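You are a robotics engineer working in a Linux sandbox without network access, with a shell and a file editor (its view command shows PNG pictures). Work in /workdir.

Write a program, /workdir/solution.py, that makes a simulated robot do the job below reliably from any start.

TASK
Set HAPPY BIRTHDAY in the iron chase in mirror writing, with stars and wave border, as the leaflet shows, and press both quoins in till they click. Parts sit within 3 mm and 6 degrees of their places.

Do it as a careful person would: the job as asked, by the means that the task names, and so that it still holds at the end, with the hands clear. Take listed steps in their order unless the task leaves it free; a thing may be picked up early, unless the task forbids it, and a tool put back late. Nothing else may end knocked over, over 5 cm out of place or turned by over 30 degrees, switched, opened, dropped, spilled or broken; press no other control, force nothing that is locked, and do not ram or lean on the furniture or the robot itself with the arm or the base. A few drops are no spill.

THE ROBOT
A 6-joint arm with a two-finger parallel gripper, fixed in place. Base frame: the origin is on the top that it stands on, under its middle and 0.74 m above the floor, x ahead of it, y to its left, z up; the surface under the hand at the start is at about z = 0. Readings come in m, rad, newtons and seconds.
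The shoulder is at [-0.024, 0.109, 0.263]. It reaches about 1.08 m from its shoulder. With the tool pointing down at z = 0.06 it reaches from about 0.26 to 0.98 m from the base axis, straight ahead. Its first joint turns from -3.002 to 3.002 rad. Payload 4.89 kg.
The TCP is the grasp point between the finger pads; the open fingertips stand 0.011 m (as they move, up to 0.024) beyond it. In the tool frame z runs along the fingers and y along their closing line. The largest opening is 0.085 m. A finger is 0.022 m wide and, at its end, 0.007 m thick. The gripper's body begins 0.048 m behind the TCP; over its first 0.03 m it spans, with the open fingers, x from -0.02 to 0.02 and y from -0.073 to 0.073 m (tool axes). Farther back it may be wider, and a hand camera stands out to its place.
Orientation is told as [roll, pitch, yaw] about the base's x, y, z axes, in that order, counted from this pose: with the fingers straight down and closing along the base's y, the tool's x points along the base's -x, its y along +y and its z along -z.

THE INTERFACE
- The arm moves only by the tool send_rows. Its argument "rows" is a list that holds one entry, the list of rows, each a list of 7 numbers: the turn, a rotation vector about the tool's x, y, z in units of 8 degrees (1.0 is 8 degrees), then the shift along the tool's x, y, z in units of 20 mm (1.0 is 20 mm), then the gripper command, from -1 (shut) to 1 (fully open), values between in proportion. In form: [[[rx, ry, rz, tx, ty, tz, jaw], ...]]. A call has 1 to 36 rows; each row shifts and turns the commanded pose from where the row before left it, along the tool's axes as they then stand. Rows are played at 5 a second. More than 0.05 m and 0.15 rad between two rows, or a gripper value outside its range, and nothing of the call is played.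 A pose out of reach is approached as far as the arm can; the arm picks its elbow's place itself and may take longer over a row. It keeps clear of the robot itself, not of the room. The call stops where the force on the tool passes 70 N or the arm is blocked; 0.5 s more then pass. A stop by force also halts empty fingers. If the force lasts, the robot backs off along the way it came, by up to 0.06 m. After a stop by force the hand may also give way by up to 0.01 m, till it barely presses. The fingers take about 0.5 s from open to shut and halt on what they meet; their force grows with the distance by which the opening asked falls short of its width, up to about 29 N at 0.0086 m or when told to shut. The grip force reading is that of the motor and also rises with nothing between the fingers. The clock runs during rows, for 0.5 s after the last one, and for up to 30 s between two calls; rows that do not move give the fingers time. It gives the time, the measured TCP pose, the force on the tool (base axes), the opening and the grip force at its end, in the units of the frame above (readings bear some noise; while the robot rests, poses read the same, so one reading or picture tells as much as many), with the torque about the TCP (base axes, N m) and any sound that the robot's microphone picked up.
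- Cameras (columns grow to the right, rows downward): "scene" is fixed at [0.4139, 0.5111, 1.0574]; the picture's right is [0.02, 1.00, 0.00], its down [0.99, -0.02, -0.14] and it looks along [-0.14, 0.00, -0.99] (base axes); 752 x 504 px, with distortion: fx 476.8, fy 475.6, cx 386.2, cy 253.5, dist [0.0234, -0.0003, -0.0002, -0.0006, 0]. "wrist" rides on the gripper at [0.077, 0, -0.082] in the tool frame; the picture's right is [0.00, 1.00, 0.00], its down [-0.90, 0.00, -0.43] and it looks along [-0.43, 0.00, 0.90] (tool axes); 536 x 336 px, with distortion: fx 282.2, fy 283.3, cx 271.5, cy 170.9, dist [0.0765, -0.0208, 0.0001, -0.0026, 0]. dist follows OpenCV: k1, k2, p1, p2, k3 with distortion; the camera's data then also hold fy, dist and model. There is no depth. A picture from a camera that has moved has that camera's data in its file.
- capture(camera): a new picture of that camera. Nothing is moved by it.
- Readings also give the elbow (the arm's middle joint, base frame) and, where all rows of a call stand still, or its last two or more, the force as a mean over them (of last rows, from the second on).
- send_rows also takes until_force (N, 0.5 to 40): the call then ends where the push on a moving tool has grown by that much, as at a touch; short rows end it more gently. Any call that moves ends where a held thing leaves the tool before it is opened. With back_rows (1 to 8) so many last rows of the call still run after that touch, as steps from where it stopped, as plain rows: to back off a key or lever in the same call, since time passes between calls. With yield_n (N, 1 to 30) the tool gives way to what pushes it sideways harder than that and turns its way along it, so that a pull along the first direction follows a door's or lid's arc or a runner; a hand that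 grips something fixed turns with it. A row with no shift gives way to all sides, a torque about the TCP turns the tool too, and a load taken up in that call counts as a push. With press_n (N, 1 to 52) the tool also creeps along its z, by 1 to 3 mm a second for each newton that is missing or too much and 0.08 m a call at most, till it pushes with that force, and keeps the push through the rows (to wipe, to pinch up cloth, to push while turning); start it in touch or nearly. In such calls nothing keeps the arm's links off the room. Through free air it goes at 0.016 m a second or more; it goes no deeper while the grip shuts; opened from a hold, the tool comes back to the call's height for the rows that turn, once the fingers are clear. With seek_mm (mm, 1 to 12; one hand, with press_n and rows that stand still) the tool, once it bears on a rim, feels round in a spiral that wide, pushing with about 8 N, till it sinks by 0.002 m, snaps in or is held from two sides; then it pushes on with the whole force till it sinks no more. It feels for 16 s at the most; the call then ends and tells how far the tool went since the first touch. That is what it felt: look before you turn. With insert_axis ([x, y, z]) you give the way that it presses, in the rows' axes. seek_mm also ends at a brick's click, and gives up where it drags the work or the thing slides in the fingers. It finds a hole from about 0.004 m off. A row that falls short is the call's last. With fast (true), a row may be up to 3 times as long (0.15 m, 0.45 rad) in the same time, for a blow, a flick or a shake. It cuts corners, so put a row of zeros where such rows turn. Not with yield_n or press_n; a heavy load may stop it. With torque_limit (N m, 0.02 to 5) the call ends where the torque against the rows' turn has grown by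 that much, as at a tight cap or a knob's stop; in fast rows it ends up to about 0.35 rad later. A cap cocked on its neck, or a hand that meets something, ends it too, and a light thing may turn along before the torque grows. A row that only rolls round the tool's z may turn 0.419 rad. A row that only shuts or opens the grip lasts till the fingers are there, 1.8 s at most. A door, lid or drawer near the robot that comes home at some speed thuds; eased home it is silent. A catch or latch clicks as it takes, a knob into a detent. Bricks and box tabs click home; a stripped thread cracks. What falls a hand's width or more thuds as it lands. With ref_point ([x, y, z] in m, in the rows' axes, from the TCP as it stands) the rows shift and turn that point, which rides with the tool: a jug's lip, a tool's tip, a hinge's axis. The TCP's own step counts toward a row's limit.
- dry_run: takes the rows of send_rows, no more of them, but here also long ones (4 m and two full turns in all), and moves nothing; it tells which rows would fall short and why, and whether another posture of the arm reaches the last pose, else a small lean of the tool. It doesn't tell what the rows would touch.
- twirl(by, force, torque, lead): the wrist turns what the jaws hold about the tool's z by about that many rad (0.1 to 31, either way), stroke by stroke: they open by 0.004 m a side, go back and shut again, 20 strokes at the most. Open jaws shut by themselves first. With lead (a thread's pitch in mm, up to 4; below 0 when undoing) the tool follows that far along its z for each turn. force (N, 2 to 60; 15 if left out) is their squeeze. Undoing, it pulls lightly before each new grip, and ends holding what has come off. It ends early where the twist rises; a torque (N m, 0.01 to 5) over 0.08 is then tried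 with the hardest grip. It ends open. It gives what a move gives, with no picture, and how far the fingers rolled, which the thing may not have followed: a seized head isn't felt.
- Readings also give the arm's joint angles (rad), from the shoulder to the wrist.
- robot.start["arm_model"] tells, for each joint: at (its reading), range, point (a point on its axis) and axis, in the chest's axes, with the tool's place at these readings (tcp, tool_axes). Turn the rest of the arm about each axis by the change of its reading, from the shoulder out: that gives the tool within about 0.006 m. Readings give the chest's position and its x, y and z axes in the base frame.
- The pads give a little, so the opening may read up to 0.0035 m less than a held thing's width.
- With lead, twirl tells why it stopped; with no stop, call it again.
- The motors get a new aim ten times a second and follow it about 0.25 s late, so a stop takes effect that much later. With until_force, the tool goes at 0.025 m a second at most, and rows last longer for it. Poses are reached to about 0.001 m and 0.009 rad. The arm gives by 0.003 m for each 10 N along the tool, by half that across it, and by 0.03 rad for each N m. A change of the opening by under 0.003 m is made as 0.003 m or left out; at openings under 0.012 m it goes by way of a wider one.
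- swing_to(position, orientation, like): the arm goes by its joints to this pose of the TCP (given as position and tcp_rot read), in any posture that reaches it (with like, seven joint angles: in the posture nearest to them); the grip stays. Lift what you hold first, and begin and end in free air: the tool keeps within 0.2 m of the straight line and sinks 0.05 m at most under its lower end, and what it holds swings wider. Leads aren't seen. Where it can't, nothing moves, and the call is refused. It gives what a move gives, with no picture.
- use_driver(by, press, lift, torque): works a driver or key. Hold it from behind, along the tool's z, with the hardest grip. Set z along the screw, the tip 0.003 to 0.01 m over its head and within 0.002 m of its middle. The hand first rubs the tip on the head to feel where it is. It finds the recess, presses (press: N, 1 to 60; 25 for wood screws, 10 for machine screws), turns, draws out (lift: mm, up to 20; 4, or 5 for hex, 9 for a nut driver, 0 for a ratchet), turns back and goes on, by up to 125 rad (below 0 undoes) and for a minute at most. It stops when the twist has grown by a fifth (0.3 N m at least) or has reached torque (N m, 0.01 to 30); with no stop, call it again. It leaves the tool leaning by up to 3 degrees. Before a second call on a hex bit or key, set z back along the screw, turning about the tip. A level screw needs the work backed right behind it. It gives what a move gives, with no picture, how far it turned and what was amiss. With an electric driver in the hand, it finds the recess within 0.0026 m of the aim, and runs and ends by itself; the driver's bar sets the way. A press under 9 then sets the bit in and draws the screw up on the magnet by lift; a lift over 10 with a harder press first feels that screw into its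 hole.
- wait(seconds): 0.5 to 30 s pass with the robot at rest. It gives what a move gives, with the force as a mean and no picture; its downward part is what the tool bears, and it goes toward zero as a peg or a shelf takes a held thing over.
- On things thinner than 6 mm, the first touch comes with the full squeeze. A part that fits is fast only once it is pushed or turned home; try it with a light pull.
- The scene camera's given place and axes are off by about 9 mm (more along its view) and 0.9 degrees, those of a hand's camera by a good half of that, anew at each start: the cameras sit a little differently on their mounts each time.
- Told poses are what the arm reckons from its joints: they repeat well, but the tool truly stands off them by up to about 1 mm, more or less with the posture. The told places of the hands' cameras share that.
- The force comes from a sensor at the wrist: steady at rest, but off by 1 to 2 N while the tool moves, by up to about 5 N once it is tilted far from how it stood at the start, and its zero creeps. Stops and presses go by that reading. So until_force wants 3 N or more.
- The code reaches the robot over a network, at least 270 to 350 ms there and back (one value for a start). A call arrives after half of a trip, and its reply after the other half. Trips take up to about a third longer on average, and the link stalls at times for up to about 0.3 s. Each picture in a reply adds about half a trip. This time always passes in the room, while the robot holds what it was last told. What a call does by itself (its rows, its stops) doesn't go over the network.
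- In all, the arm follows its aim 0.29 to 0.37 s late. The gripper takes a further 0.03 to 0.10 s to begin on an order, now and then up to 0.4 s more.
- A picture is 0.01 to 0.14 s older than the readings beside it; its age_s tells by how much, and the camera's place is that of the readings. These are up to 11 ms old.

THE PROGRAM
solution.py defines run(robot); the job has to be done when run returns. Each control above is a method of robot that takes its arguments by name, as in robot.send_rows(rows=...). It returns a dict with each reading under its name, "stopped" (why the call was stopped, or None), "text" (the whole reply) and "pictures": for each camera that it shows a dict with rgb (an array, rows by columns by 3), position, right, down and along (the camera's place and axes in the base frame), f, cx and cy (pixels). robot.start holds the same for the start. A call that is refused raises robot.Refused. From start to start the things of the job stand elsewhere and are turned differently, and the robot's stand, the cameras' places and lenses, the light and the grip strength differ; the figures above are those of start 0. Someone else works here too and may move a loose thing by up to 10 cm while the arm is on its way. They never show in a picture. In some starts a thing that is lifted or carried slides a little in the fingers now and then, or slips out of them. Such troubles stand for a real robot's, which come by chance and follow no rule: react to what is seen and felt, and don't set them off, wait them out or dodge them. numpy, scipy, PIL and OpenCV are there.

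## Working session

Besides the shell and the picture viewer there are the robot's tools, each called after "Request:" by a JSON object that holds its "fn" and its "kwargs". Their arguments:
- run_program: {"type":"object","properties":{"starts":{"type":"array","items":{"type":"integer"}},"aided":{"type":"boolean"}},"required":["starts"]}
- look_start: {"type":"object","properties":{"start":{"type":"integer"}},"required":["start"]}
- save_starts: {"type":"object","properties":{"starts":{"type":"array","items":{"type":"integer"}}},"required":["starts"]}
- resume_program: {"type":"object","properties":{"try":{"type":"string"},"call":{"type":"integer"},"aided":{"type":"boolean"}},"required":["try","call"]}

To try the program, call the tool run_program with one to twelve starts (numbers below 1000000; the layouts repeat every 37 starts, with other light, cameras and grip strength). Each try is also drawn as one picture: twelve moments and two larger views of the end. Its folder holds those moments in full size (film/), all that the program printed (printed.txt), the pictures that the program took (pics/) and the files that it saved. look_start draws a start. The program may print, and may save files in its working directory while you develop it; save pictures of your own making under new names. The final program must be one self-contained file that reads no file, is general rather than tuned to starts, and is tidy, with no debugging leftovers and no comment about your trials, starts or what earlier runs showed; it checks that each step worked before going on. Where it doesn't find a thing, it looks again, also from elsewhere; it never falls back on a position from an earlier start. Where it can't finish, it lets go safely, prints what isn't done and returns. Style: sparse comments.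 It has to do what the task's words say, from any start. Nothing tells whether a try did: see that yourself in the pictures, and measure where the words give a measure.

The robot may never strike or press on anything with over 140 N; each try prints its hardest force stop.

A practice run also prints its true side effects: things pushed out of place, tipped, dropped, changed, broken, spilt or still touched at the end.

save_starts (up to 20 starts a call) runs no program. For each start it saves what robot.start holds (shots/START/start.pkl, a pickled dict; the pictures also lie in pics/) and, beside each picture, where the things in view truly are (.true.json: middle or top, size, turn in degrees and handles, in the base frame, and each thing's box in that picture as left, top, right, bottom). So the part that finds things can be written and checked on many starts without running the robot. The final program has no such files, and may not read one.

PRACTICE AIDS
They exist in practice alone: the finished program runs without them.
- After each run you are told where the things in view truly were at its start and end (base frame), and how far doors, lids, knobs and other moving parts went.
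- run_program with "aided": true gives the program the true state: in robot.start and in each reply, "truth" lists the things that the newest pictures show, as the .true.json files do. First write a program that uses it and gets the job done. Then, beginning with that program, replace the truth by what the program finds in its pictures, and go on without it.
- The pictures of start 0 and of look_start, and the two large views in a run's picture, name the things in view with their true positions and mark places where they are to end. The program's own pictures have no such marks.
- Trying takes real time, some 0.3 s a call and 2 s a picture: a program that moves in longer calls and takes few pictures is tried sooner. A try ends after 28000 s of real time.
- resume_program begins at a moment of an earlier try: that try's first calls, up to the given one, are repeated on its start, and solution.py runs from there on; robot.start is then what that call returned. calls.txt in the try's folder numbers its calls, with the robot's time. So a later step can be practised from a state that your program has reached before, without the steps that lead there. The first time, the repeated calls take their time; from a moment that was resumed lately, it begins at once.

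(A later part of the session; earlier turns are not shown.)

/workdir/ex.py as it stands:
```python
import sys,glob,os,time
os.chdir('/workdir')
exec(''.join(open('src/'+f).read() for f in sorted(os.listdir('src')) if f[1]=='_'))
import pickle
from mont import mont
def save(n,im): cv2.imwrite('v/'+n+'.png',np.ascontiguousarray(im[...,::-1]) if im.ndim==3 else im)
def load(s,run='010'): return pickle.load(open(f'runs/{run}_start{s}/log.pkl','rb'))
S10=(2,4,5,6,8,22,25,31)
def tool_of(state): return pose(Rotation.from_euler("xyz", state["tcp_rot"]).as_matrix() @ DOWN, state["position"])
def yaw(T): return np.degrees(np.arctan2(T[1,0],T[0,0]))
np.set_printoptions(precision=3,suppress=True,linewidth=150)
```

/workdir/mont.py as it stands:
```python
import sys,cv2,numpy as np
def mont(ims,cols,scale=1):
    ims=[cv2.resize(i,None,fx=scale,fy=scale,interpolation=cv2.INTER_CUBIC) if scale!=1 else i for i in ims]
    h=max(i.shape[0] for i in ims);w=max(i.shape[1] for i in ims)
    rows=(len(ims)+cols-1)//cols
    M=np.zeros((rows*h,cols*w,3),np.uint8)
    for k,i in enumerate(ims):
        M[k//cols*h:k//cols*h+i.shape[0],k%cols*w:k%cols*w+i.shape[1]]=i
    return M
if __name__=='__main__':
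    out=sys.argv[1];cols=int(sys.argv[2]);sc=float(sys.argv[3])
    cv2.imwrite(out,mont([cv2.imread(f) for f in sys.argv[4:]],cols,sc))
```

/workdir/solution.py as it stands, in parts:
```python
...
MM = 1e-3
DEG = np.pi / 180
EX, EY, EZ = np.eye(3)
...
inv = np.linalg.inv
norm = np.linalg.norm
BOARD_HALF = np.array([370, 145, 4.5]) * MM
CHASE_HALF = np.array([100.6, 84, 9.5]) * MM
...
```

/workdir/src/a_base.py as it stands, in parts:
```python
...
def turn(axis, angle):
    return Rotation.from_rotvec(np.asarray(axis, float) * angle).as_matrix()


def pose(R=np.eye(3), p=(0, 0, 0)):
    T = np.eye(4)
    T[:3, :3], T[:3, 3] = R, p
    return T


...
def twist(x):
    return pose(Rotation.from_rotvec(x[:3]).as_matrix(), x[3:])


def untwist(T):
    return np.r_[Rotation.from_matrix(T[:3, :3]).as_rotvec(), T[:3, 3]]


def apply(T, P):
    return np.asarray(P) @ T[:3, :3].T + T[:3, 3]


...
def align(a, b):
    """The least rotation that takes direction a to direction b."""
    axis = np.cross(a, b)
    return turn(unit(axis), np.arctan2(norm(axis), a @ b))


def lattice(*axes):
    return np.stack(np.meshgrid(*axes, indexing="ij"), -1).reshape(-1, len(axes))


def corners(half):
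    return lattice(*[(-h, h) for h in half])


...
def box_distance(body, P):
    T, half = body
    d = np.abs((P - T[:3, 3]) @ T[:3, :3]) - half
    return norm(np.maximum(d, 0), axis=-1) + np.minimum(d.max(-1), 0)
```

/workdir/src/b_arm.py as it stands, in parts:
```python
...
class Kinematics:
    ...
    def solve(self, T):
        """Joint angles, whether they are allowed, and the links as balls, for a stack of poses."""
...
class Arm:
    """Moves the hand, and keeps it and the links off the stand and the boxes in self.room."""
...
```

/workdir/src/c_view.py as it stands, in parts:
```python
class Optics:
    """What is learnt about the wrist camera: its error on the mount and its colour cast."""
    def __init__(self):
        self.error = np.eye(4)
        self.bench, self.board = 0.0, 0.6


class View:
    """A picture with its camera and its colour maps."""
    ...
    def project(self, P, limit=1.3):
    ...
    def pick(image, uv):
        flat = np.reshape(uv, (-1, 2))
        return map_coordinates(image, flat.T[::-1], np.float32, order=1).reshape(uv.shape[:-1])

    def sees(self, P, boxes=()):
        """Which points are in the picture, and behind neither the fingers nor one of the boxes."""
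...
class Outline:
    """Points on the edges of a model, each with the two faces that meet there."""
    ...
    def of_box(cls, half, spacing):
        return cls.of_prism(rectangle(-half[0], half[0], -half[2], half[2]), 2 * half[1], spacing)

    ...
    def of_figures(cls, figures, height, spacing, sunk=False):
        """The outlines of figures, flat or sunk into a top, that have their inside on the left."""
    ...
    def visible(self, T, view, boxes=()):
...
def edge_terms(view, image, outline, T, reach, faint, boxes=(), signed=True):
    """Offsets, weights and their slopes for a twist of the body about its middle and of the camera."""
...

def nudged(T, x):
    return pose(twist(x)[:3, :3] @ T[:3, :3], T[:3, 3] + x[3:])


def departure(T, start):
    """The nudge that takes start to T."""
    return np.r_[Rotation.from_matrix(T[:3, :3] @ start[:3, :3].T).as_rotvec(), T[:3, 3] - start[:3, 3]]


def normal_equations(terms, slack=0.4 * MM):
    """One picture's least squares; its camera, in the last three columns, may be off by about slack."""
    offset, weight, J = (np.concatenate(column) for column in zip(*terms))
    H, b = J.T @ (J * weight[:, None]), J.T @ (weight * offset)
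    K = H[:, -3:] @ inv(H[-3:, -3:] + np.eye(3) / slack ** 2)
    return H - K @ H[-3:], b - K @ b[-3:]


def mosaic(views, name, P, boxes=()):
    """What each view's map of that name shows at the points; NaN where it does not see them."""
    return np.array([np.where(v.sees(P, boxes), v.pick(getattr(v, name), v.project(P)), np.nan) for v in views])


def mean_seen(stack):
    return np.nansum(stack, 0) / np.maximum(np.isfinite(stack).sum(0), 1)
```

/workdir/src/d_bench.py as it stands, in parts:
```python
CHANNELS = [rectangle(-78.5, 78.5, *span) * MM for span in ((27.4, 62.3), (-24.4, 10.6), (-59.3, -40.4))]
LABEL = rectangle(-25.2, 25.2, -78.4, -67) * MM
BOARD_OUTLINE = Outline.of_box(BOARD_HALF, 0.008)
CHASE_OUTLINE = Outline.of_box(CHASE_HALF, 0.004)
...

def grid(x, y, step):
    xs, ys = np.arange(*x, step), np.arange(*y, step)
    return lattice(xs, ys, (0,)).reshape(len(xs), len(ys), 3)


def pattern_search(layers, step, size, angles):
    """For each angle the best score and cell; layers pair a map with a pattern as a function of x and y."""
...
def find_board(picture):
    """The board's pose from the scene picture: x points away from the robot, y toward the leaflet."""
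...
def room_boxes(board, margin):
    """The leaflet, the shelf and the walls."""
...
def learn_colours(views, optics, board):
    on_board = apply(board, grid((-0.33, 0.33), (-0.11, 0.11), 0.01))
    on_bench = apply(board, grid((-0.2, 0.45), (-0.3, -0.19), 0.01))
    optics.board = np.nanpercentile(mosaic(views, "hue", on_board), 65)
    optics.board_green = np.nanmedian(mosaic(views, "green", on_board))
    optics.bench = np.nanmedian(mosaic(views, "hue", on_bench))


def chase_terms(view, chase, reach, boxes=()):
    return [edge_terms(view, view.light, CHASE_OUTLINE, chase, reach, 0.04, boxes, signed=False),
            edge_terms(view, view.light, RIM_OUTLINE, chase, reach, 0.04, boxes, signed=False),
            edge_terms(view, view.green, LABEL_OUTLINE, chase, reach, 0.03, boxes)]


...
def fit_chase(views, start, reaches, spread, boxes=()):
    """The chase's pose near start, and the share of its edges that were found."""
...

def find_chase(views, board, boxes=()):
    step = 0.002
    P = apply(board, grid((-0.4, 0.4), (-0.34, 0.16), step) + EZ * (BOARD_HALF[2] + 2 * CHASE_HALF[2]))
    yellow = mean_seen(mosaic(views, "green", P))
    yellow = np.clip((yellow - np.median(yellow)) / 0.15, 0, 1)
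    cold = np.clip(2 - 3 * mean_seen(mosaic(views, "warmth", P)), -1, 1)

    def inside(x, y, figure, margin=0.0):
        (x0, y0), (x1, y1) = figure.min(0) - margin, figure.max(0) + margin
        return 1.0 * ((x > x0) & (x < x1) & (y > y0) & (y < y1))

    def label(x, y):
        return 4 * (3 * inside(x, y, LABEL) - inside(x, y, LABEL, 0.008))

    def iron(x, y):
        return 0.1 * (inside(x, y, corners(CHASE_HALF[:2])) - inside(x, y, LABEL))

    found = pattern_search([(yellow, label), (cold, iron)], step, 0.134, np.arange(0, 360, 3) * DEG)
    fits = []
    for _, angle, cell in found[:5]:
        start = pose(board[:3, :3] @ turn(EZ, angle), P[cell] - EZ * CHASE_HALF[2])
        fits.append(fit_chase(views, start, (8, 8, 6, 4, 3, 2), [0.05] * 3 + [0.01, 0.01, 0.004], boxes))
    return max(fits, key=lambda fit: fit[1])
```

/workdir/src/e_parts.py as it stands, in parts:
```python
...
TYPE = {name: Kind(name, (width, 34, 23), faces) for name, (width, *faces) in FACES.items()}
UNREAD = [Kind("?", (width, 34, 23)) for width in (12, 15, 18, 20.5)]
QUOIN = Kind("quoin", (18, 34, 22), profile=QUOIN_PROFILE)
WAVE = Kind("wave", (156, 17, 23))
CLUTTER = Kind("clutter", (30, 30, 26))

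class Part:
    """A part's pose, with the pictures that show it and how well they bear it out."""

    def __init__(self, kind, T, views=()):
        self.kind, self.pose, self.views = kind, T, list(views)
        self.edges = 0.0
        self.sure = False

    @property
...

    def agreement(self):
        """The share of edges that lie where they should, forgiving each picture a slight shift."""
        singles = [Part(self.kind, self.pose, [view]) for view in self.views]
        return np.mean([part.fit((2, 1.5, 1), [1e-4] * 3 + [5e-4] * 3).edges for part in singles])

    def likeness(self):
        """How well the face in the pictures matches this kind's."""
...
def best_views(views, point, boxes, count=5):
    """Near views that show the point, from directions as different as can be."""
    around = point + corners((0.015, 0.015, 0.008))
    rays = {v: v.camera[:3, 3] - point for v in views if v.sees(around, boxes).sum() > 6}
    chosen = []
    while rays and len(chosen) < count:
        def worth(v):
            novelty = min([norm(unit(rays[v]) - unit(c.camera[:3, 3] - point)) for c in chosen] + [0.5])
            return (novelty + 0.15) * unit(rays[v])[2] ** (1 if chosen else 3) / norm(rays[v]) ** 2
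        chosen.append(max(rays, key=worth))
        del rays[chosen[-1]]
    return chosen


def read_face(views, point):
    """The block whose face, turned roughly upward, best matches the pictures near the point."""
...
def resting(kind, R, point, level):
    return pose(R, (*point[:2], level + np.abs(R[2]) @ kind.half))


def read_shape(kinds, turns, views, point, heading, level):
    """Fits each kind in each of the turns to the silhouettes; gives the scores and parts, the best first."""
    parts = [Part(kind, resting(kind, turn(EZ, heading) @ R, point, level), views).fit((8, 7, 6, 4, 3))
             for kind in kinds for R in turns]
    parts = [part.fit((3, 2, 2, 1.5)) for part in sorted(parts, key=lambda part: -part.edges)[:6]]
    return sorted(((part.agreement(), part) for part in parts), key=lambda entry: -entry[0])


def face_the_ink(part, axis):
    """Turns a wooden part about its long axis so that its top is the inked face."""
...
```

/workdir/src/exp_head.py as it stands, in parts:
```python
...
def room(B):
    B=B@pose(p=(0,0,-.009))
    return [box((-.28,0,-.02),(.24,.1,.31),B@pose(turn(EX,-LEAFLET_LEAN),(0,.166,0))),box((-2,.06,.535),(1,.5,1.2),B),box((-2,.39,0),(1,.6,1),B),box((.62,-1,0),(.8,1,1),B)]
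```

```bash
cd /workdir; python3 - <<'E'
s=open('src/c_view.py').read()
s=s.replace("self.bench, self.board = 0.0, 0.6","self.bench, self.board, self.board_green = 0.0, 0.6, 0.0")
a=s.index('def nudged(');b=s.index('def normal_equations')
s=s[:a]+'''def unbiased(offset, weight, J):
    """Blur makes a closed outline look a little fat or thin; this takes that part out of its terms."""
    share = weight / (weight.sum() + 2)
    return offset - share @ offset, weight, J - share @ J


'''+s[a:]
s+='''class Body:
    """A rigid thing's pose, with the pictures that show it and the share of its edges found in them."""

    LOOSE = (0.3, 0.3, 0.3, 0.01, 0.01, 0.01)
    FLAT = (1e-5, 1e-5, 0.3, 0.02, 0.02, 1e-6)

    def __init__(self, T, half, views=()):
        self.pose, self.half, self.views = T, half, list(views)
        self.flat, self.edges = False, 0.0

    @property
    def place(self):
        return self.pose[:3, 3]

    @property
    def box(self):
        return self.pose, self.half

    def terms(self, view, reach, boxes):
        raise NotImplementedError

    def fit(self, reaches, spread=None, axes=np.eye(3), boxes=()):
        """Draws the model onto the edges; spread tells how far it may turn about and shift along the axes."""
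        root = np.kron(np.eye(2), axes) / (spread or (self.FLAT if self.flat else self.LOOSE))
        start, stiffness = self.pose, root @ root.T
        for reach in reaches:
            H, b, weights = stiffness, -stiffness @ departure(self.pose, start), np.zeros(0)
            for view in self.views:
                terms = self.terms(view, reach, boxes)
                dH, db = normal_equations(terms, 0.4 * MM if len(self.views) > 1 else 1e-6)
                H, b, weights = H + dH[:6, :6], b + db[:6], np.r_[weights, terms[-1][1]]
            self.pose = nudged(self.pose, np.linalg.solve(H, b))
            self.edges = weights.sum() / max(len(weights), 25)
        return self


def calibrate(views, optics, bodies, reaches):
    """Fits the bodies and the camera's mount together."""
    spread = [s for body in bodies for s in (body.FLAT if body.flat else body.LOOSE)] + [0.01] * 3 + [0.005] * 3
    stiffness, n = 1 / np.square(spread), 6 * len(bodies)
    for reach in reaches:
        H, b = np.diag(stiffness), -stiffness * np.r_[np.zeros(n), untwist(optics.error)]
        for view in views:
            terms = []
            for k, body in enumerate(bodies):
                if view in body.views:
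                    for offset, weight, J in body.terms(view, reach, [other.box for other in bodies[k + 1:k + 2]]):
                        terms.append((offset, weight, np.c_[np.kron(np.eye(len(bodies))[k], J[:, :6]), J[:, 6:]]))
            dH, db = normal_equations(terms)
            H, b = H + dH / max(reach / 4, 1) ** 2, b + db / max(reach / 4, 1) ** 2
        x = np.linalg.solve(H, b)
        optics.error = optics.error @ twist(x[n:])
        for body, nudge in zip(bodies, x.reshape(-1, 6)):
            body.pose = nudged(body.pose, nudge)


'''
open('src/c_view.py','w').write(s)

s=open('src/d_bench.py').read()
a=s.index('BOARD_OUTLINE');b=s.index('def grid')
s=s[:a]+'''FLOOR = -1 * MM


class Board(Body):
    OUTLINE = Outline.of_box(BOARD_HALF, 0.008)

    def __init__(self, T):
        super().__init__(T, BOARD_HALF)
        self.flat = True

    def terms(self, view, reach, boxes):
        return [edge_terms(view, np.clip(view.warmth, -0.2, 1.2), self.OUTLINE, self.pose, reach, 0.15, boxes)]


class Chase(Body):
    """x runs along the channels and y away from the foot."""

    OUTLINE = Outline.of_box(CHASE_HALF, 0.004)
    LABEL = Outline.of_figures([LABEL], CHASE_HALF[2], 0.003)
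    RIMS = Outline.of_figures(CHANNELS, CHASE_HALF[2], 0.004, sunk=True)

    def __init__(self, T, views):
        super().__init__(T, CHASE_HALF, views)

    def terms(self, view, reach, boxes):
        return [edge_terms(view, view.green, self.LABEL, self.pose, reach, 0.03, boxes),
                edge_terms(view, view.light, self.OUTLINE, self.pose, reach, 0.04, boxes, signed=False),
                edge_terms(view, view.light, self.RIMS, self.pose, reach, 0.04, boxes, signed=False)]

    @property
    def bars(self):
        """The floor and the bars round the channels as boxes."""
        x, y, z = CHASE_HALF
        end = CHANNELS[0][:, 0].max()
        edges = np.unique([-y, y, *np.concatenate(CHANNELS)[:, 1]]).reshape(-1, 2)
        spans = [(-x, x, *edge) for edge in edges] + [(-x, -end, -y, y), (end, x, -y, y)]
        return [box(-CHASE_HALF, (x, y, FLOOR), self.pose)] + [
            box((x0, y0, -z), (x1, y1, z), self.pose) for x0, x1, y0, y1 in spans]


'''+s[b:]
a=s.index('def chase_terms');b=s.index('def find_chase')
s=s[:a]+s[b:]
s=s.replace('''        fits.append(fit_chase(views, start, (8, 8, 6, 4, 3, 2), [0.05] * 3 + [0.01, 0.01, 0.004], boxes))
    return max(fits, key=lambda fit: fit[1])''','''        fits.append(Chase(start, views).fit((8, 8, 6, 4, 3, 2), [0.05] * 3 + [0.01, 0.01, 0.004], boxes=boxes))
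    return max(fits, key=lambda fit: fit.edges)''')
open('src/d_bench.py','w').write(s)

s=open('src/e_parts.py').read()
a=s.index('class Part:');b=s.index('    def agreement')
s=s[:a]+'''class Part(Body):
    def __init__(self, kind, T, views=()):
        super().__init__(T, kind.half, views)
        self.kind, self.sure = kind, False

    def terms(self, view, reach, boxes):
        shape = unbiased(*edge_terms(view, getattr(view, self.kind.map), self.kind.outline, self.pose, reach, 0.2, boxes))
        if not self.kind.glyph:
            return [shape]
        face = unbiased(*edge_terms(view, view.ink, self.kind.glyph, self.pose, reach, 0.25, boxes))
        return [(shape[0], 0.4 * shape[1], shape[2]), face]

'''+s[b:]
s=s.replace("if v.sees(around, boxes).sum() > 6}","if v.sees(around).sum() > 6 and v.sees(point[None] + EZ * 0.005, boxes)[0]}")
open('src/e_parts.py','w').write(s)
E
cat > src/f_world.py <<'E'
def heading_of(T):
    return np.arctan2(T[1, 0], T[0, 0])


class Bench:
    """Where everything stands, as the wrist camera finds it."""

    STEP = 0.002

    def __init__(self, arm):
        self.arm, self.optics = arm, Optics()
        self.mount = inv(arm.tool) @ View(arm.robot.start["pictures"]["wrist"], self.optics).told
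        self.board = self.chase = None
        self.views, self.loose, self.placed = [], [], {}

    @property
    def parts(self):
        return self.loose + list(self.placed.values())

    def boxes(self, but=None):
        return [part.box for part in self.parts if part is not but]

    def level(self, P):
        """The height of what lies under the points."""
        height = np.zeros(np.shape(P)[:-1])
        for body in (self.board, self.chase):
            over = (np.abs(apply(inv(body.pose), P)[..., :2]) < body.half[:2]).all(-1)
            height = np.where(over, body.place[2] + body.half[2], height)
        return height

    def settle(self, part):
        """Lays the part flat on the bench or the board, where the pictures show it nearly so."""
        heights = np.sort(apply(part.pose, corners(part.half))[:, 2])[:4]
        level = self.level(part.place + corners((0.004, 0.004, 0))).max()
        part.flat = np.ptp(heights) < 0.006 and abs(heights.mean() - level) < 0.008 and level < 0.012
        if part.flat:
            up = part.pose[:3, np.abs(part.pose[2, :3]).argmax()]
            part.pose = resting(part.kind, align(up * np.sign(up[2]), EZ) @ part.pose[:3, :3], part.place, level)
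            part.fit((5, 3, 2, 2))
        return part

    def traces(self):
        """The bench's cells, and how much each looks like a part that is not known yet."""
        P = apply(self.board.pose, grid((-0.48, 0.48), (-0.38, 0.196), self.STEP))
        level = self.level(P)
        P[..., 2] = level + np.where(level > 0.02, 0.004, 0.011)
        label = box((*LABEL.min(0), 0.009), (*LABEL.max(0), 0.01), self.chase.pose)
        stack = []
        for view in self.views:
            warmth = view.warmth.copy()
            for T, half in [label, *self.boxes()]:
                hull = cv2.convexHull(view.project(apply(T, corners(half + 0.002))).astype(np.int32))
                cv2.fillConvexPoly(warmth, hull, 0.8)
            stack.append(np.where(view.sees(P, self.arm.STAND), view.pick(warmth, view.project(P)), np.nan))
        stack = np.array(stack)
        wood = mean_seen(np.clip((stack - 1.3) / 0.5, 0, 1))
        ink = mean_seen(np.clip((np.where(level > 0, 0.6, -0.3) - stack) / 0.4, 0, 1))
        ink *= (level < 0.02) & (cv2.dilate(wood, np.ones((7, 7))) > 0.3)
        return P, np.minimum(wood + ink, 1) * (box_distance(self.arm.room[0], P) > -0.006)

    def spots(self):
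        """Unexplained blobs as (middle, heading of the long side, whether it is a long bar)."""
        P, trace = self.traces()

        def bar(x, y):
            inside = (np.abs(x) < 0.074) & (np.abs(y) < 0.006)
            fringe = (np.abs(x) < 0.095) & (np.abs(y) < 0.025) & ((np.abs(x) > 0.085) | (np.abs(y) > 0.018))
            return inside / inside.sum() - 0.3 * fringe / fringe.sum()

        if not any(part.kind is WAVE for part in self.parts):
            score, angle, cell = pattern_search([(trace, bar)], self.STEP, 0.1, np.arange(0, 180, 3) * DEG)[0]
            if score > 0.6:
                return [(P[cell], heading_of(self.board.pose) + angle, True)]
        smooth, found = cv2.GaussianBlur(trace, (0, 0), 3), []
        peaks = np.argwhere((smooth > 0.3) & (smooth == cv2.dilate(smooth, np.ones((11, 11)))))
        for cell in sorted(map(tuple, peaks), key=lambda cell: -smooth[cell]):
            middle = P[cell]
            for _ in range(3):
                near = norm((P - middle)[..., :2], axis=-1) < 0.022
                middle = np.average(P[near], 0, trace[near] ** 2)
            long = np.linalg.eigh(np.cov(P[near][:, :2].T, aweights=trace[near] ** 2))[1][:, 1]
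            found.append((middle, np.arctan2(long[1], long[0]), False))
        return found

    def identify(self, point, heading, long):
        """What lies at the spot, by the pictures taken so far."""
        views = best_views(self.views, point, self.boxes())
        level, quarter = float(self.level(point)), np.pi / 2
        clutter = Part(CLUTTER, resting(CLUTTER, np.eye(3), point, level))
        if not views:
            return clutter
        if long:
            turns = [turn(EX, a) for a in np.arange(0, 360, 30) * DEG]
            score, part = read_shape([WAVE], turns, views, point, heading, level)[0]
            return self.settle(face_the_ink(part, EX))
        patch = point + lattice((-0.004, 0, 0.004), (-0.004, 0, 0.004), (0.004,))
        if np.nanmedian(mosaic(views, "green", patch)) - self.optics.board_green > 0.22:
            turns = [turn(EY, k * quarter) for k in range(4)] + [turn(EX, s * quarter) for s in (1, -1)]
            ranking = read_shape([QUOIN], turns, views, point, heading - quarter, level)
            score, part = ranking[0]
            rival = max([s for s, p in ranking if p.pose[:3, 2] @ part.pose[:3, 2] < 0.8] + [0])
            part.sure = len(views) > 2 and score > rival + 0.08
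            part.note = [float(round(s, 2)) for s, _ in ranking]
            return self.settle(part) if score > 0.25 else clutter
        part = read_face(views, resting(TYPE["I"], np.eye(3), point, level)[:3, 3])
        if part.likeness() > 0.75:
            return self.settle(part)
        turns = [turn(EY, k * quarter) for k in range(4)] + [turn(EX, quarter), turn(EZ, quarter) @ turn(EX, quarter)]
        score, part = read_shape(UNREAD, turns, views, point, heading - quarter, level)[0]
        return self.settle(face_the_ink(part, EY)) if score > 0.2 else clutter


E
cat > t_id.py <<'E'
exec(open('/workdir/ex.py').read())
class R:pass
for s in map(int,sys.argv[1:]):
    st,B0,log=load(s);r=R();r.start=st;arm=Arm(r);b=Bench(arm);o=b.optics
    b.board=Board(find_board(st['pictures']['scene']))
    V=b.board.views=b.views=[View(p,o,(tool_of(a),a['opening'])) for t,a,p,_ in log if t in('survey','cal')]
    learn_colours(b.views,o,b.board.pose);t0=time.time()
    calibrate(V,o,[b.board],(40,40,40,30,30,20,20,12,12,8,8,5,5,4));arm.room=room_boxes(b.board.pose,0)
    b.chase=find_chase(V,b.board.pose);calibrate(V,o,[b.board,b.chase],(4,4,3,3,2,2))
    b.views=V=V+[View(p,o,(tool_of(a),a['opening'])) for t,a,p,_ in log if t[:4]in('quoi','side')]
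    for it in range(5):
        sp=b.spots()
        if not sp:break
        for p,h,l in sp:
            if all(box_distance(x,p)>.003 for x in b.boxes()):b.loose.append(b.identify(p,h,l))
    e0=untwist(o.error);c0=b.chase.place-st['truth'][0]['centre'];b.board.views=V
    calibrate(V,o,[b.board,b.chase]+[p for p in b.loose if p.flat and p.kind.glyph],(3,3,2,2))
    print('start',s,it,len(b.loose),round(time.time()-t0),'s',e0*1e3,untwist(o.error)*1e3,c0*1e3,(b.chase.place-st['truth'][0]['centre'])*1e3,b.chase.edges)
    D=[]
    for p in b.loose:
        if p.views:p.fit((3,2,2))
        t=min(st['truth'],key=lambda t:norm(t['centre']-p.place));d=(p.place-t['centre'])*1e3
        g=np.nanmedian(mosaic(p.views,'green',p.place+lattice((-.004,0,.004),(-.004,0,.004),(.004,))))-o.board_green if p.views else 0
        tilt=np.degrees(np.arccos(p.pose[2,2]));ok=norm(d)<12
        good=ok and norm(d)<2.5 and abs(tilt-t['tilt'])<5 and (p.kind.name.lower()==t['name'].split()[1] or p.kind.name=='*'and'star'in t['name'])
        if good:D.append(d)
        if not good and not(p.kind.name in'SEN'):print(' ',p.kind.name,round(p.kind.half[0]*2e3),'sure'if p.sure else'',len(p.views),f'g{g:.2f} z{p.place[2]*1e3:.1f} tilt{tilt:.0f} agr{p.agreement() if p.views else 0:.2f}',f'L{p.likeness():.2f}' if p.kind.glyph else '',getattr(p,'note',''),apply(inv(b.board.pose),p.place)[:2],(t['name'],d.round(1),t['tilt']) if ok else'')
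    print('  good',len(D),np.mean(D,0),np.std(D,0))
E
(python3 t_id.py 2 4 5 6 > /tmp/o1 2>&1 &  python3 t_id.py 8 22 25 31 > /tmp/o2 2>&1; wait); cat /tmp/o1 /tmp/o2
```

```text
/workdir/t_id.py:24: RuntimeWarning: invalid value encountered in arccos
  tilt=np.degrees(np.arccos(p.pose[2,2]));ok=norm(d)<12
start 2 2 21 42 s [ 2.539  2.821 -3.843  1.164  6.79  -9.425] [  5.158   4.173  -3.863   0.858   7.723 -10.772] [ 1.101 -0.537 -2.655] [ 1.138 -0.593 -1.226] 0.5629845088344624
  wave 156 sure 5 g-0.05 z20.5 tilt0 agr0.32   [-0.009  0.043] 
  quoin 18  5 g0.37 z18.0 tilt90 agr0.67  [0.65, 0.6, 0.42, 0.41, 0.18, 0.17] [0.178 0.112] 
  quoin 18  2 g0.39 z18.0 tilt90 agr0.76  [0.77, 0.71, 0.62, 0.51, 0.33, 0.18] [-0.177  0.141] 
  ? 15  5 g0.04 z7.5 tilt90 agr0.46   [-0.219 -0.173] ('letter d block', array([ 1.4, -0. , -1.5]), 90)
  good 14 [ 1.265 -0.471 -0.547] [0.348 0.224 0.168]
start 4 2 22 43 s [-7.496  3.381  2.497  3.33  -0.257 -7.395] [-10.858   2.756   3.557   3.936  -0.997  -7.906] [ 0.993  0.172 -1.507] [ 1.056  0.368 -0.719] 0.4379904729299173
  wave 156 sure 3 g-0.06 z20.5 tilt0 agr0.55   [0.013 0.083] 
  quoin 18 sure 4 g0.39 z18.0 tilt90 agr0.62  [0.63, 0.53, 0.41, 0.35, 0.18, 0.15] [-0.087  0.121] 
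  quoin 18 sure 5 g0.35 z18.0 tilt90 agr0.67  [0.65, 0.47, 0.42, 0.37, 0.14, 0.13] [-0.167 -0.007] 
  ? 15  4 g0.06 z7.5 tilt90 agr0.44   [0.166 0.158] ('letter b block', array([ 0.5,  0.3, -0.5]), 90)
  ? 15 sure 5 g0.06 z7.5 tilt90 agr0.50   [ 0.148 -0.169] ('letter a block', array([ 1. ,  0.4, -1.5]), 90)
  clutter 30  0 g0.00 z13.0 tilt0 agr0.00   [0.383 0.014] 
  good 13 [ 1.055  0.019 -0.5  ] [0.377 0.443 0.   ]
start 5 2 20 26 s [-4.211  1.546 -2.037  1.43   5.74  12.47 ] [-5.483  3.862 -1.9    0.642  5.566 11.457] [-0.499  0.178 -2.399] [-0.258  0.33  -1.429] 0.5928078209195332
  wave 156 sure 4 g-0.01 z20.5 tilt0 agr0.42   [-0.044  0.067] 
  quoin 18 sure 5 g0.44 z18.0 tilt90 agr0.60  [0.6, 0.51, 0.5, 0.49, 0.19, 0.13] [0.013 0.139] 
  quoin 18 sure 3 g0.44 z18.0 tilt90 agr0.75  [0.78, 0.66, 0.5, 0.49, 0.15, 0.13] [-0.097 -0.019] 
  ? 18  1 g0.06 z18.0 tilt90 agr0.49   [-0.264  0.142] ('letter y block', array([-4.3,  5.2, -3. ]), 0)
  H 18 sure 1 g-0.15 z20.5 tiltnan agr0.84 L0.97  [0.088 0.025] ('letter h block', array([-0. , -0.3, -0.5]), 0)
  ? 18 sure 5 g0.06 z9.0 tilt90 agr0.52   [ 0.162 -0.171] ('letter h block', array([ 0.2, -0.7,  0. ]), 90)
  clutter 30  0 g0.00 z13.0 tilt0 agr0.00   [0.288 0.149] 
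  good 10 [ 0.27 -0.1  -0.5 ] [0.325 0.317 0.   ]
start 6 3 24 45 s [-0.729  1.451  3.652  0.672 -2.154  7.094] [-1.638  2.393  3.905  0.446 -2.114  6.711] [ 0.642 -0.956 -0.432] [ 0.915 -0.789  0.066] 0.5663599188637122
  wave 156  5 g0.05 z8.5 tilt90 agr0.41   [-0.18   0.161] 
  quoin 18 sure 5 g0.36 z18.0 tilt90 agr0.53  [0.54, 0.34, 0.33, 0.3, 0.09, 0.09] [-0.027  0.028] 
  quoin 18 sure 5 g0.40 z20.0 tilt0 agr0.66  [0.68, 0.52, 0.5, 0.4, 0.22, 0.22] [-0.2    0.105] 
  ? 12  2 g0.09 z15.0 tilt90 agr0.47   [0.159 0.068] ('letter b block', array([ 0.1, -6.5, -6. ]), 0)
  ? 20 sure 3 g-0.18 z26.0 tilt90 agr0.27   [ 0.165 -0.014] 
  * 21 sure 2 g-0.17 z20.5 tiltnan agr0.67 L0.98  [0.296 0.   ] ('star block', array([ 0.5, -0.7, -0.5]), 0)
  B 17  1 g-0.04 z24.4 tilt26 agr0.60 L0.82  [-0.267 -0.152] ('letter d block', array([ 4.9, -2.3,  7.4]), 21)
  ? 12 sure 2 g0.03 z20.5 tiltnan agr0.41   [-0.361 -0.035] ('letter p block', array([ 2. , -5.2, -0.5]), 0)
  ? 18  1 g0.08 z10.4 tilt97 agr0.62   [0.174 0.074] 
  clutter 30  0 g0.00 z13.0 tilt0 agr0.00   [0.393 0.06 ] 
  clutter 30  0 g0.00 z22.0 tilt0 agr0.00   [-0.128  0.057] ('letter h block', array([ 0.5, -4. ,  1. ]), 0)
  ? 15 sure 1 g0.02 z12.3 tilt86 agr0.31   [0.187 0.067] 
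  good 9 [ 0.731 -0.491 -0.5  ] [0.215 0.109 0.   ]
/workdir/t_id.py:24: RuntimeWarning: invalid value encountered in arccos
  tilt=np.degrees(np.arccos(p.pose[2,2]));ok=norm(d)<12
start 8 2 24 47 s [-3.675 -5.051 -5.445  2.071 -3.367  1.428] [-4.327 -3.903 -5.385  1.721 -3.503  0.775] [ 0.622 -0.705 -1.409] [ 0.657 -0.696 -0.662] 0.625193365100447
  wave 156 sure 5 g0.03 z20.5 tilt0 agr0.31   [0.001 0.095] 
  quoin 18 sure 5 g0.42 z18.0 tilt90 agr0.64  [0.6, 0.47, 0.44, 0.38, 0.12, 0.09] [0.111 0.086] 
  ? 18  5 g0.07 z9.0 tilt90 agr0.47   [-0.003  0.159] ('letter p block', array([ 1.2, -0.8, -1. ]), 90)
  quoin 18  3 g0.42 z18.0 tilt90 agr0.61  [0.64, 0.56, 0.46, 0.44, 0.15, 0.13] [-0.13   0.088] 
  ? 18 sure 4 g0.01 z9.0 tilt90 agr0.19   [-0.242 -0.161] ('letter i block', array([ 3.8, -1.4,  3. ]), 90)
  clutter 30  0 g0.00 z13.0 tilt0 agr0.00   [-0.408  0.103] 
  clutter 30  0 g0.00 z13.0 tilt0 agr0.00   [-0.299  0.15 ] 
  ? 12  2 g0.03 z23.0 tilt84 agr0.26   [-0.214  0.136] 
  good 13 [ 0.768 -0.161 -0.5  ] [0.29  0.177 0.   ]
start 22 2 21 39 s [-2.789 -1.601 -5.5    3.326 -0.568 -6.822] [-2.029 -1.439 -5.635  3.368 -0.432 -6.818] [ 0.92   0.629 -0.935] [ 0.854  0.659 -0.865] 0.6610846852440964
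  wave 156 sure 5 g0.01 z20.5 tilt0 agr0.51   [0.01  0.097] 
  quoin 18  3 g0.46 z18.0 tilt90 agr0.72  [0.75, 0.69, 0.67, 0.54, 0.14, 0.13] [0.119 0.08 ] 
  quoin 18  2 g0.42 z11.0 tilt180 agr0.61  [0.66, 0.6, 0.52, 0.51, 0.41, 0.4] [-0.109  0.166] 
  Y 20 sure 1 g0.07 z10.0 tilt22 agr0.79 L0.90  [-0.258  0.157] ('letter y block', array([ 3.8,  2.8, -8. ]), 22)
  good 14 [ 0.857  0.872 -0.493] [0.186 0.302 0.018]
start 25 2 22 34 s [ -1.554   5.829 -10.004  -4.464   3.925  -8.074] [-1.988  6.352 -9.779 -4.452  4.07  -8.301] [ 0.24   1.642 -1.297] [ 0.371  1.757 -0.872] 0.5292816525337639
  wave 156  3 g0.04 z9.4 tilt132 agr0.17   [0.02  0.163] 
  quoin 18  5 g0.37 z18.0 tilt90 agr0.73  [0.72, 0.72, 0.67, 0.65, 0.14, 0.13] [-0.186  0.051] 
  quoin 18 sure 5 g0.38 z18.0 tilt90 agr0.59  [0.62, 0.49, 0.44, 0.39, 0.17, 0.1] [0.098 0.082] 
  ? 12 sure 5 g0.06 z6.0 tilt90 agr0.51   [-0.063 -0.164] ('letter i block', array([-0.2,  1. ,  0. ]), 90)
  clutter 30  0 g0.00 z13.0 tilt0 agr0.00   [ 0.426 -0.037] 
  good 14 [-0.12   0.982 -0.519] [0.499 0.215 0.068]
start 31 2 21 35 s [-9.363  8.775  2.109 -1.53  -0.833  2.488] [-7.02   8.359  2.356 -1.208 -0.147  2.361] [-0.868 -1.135 -0.7  ] [-0.662 -0.985 -0.614] 0.5126388004441463
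  wave 156 sure 5 g0.01 z20.5 tilt0 agr0.39   [-0.043  0.119] 
  quoin 18 sure 5 g0.41 z18.0 tilt90 agr0.67  [0.68, 0.58, 0.52, 0.46, 0.19, 0.16] [-0.121  0.064] 
  quoin 18  2 g0.42 z16.7 tilt21 agr0.73  [0.73, 0.72, 0.59, 0.59, 0.23, 0.14] [0.211 0.139] 
  ? 18  4 g0.05 z11.6 tilt104 agr0.21   [-0.217  0.159] ('letter p block', array([ 1.2, -3.3,  1.6]), 90)
  ? 18  4 g0.05 z9.0 tilt90 agr0.50   [-0.396 -0.005] ('letter y block', array([-1.1, -1.3, -1. ]), 90)
  good 12 [-0.403 -1.325 -0.5  ] [0.166 0.31  0.   ]
```

```bash
cd /workdir; cat >> ex.py <<'E'
def overlay(v,body,size=None,scale=2,name=None):
    im=v.rgb if name is None else np.dstack([cv2.normalize(getattr(v,name),None,0,255,cv2.NORM_MINMAX).astype(np.uint8)]*3)
    im=cv2.resize(im,None,fx=scale,fy=scale,interpolation=cv2.INTER_CUBIC)
    for b in body if isinstance(body,list) else [body]:
        for o in ([b.kind.outline]+([b.kind.glyph] if b.kind.glyph else []) if hasattr(b,'kind') else [b.OUTLINE]+([b.RIMS] if hasattr(b,'RIMS') else [])):
            P,_,_=o.visible(b.pose,v)
            for u in (v.project(P)+.5)*scale-.5:cv2.circle(im,tuple(u.round().astype(int)),0,(0,255,0),-1)
    if size:
        c=(v.project(b.place)*scale).astype(int);im=cv2.getRectSubPix(im,(size[0]*scale,size[1]*scale),(float(c[0]),float(c[1])))
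    return im
E
cat > /tmp/a.py <<'E'
exec(open('/workdir/ex.py').read())
cal=pickle.load(open('cal10.pkl','rb'));ims=[]
for s,xy in ((8,(0.001,.095)),(25,(.02,.163))):
    st,B0,log=load(s);o=Optics();o.error,o.bench,o.board,B,C=cal[s]
    V=[View(p,o,(tool_of(a),a['opening'])) for t,a,p,_ in log]
    p=apply(B,(*xy,.015));V=best_views(V,p,[],4)
    hs=heading_of(B)+np.arange(-10,11,5)*DEG
    r=max((read_shape([WAVE],[np.eye(3),turn(EX,np.pi/2),turn(EX,-np.pi/2)],V,p,h,.009*(s==8))[0] for h in hs),key=lambda e:e[0]);print(r[0],r[1].pose)
    ims+=[overlay(v,r[1],(230,170),2,n) for v in V[:3] for n in (None,)]
    ims+=[overlay(v,r[1],(230,170),2,n) for v,n in ((V[0],'wood'),(V[0],'brass'),(V[1],'brass'))] if s==8 else []
save('q',mont(ims,3))
E
python3 /tmp/a.py
```

```text
0.34257032308102264 [[ 0.001  1.    -0.017  0.406]
 [-1.     0.001 -0.002 -0.561]
 [-0.002  0.017  1.     0.02 ]
 [ 0.     0.     0.     1.   ]]
0.6316741958740193 [[ 0.719 -0.688 -0.094  0.074]
 [ 0.695  0.711  0.108  0.746]
 [-0.007 -0.143  0.99   0.007]
 [ 0.     0.     0.     1.   ]]
```

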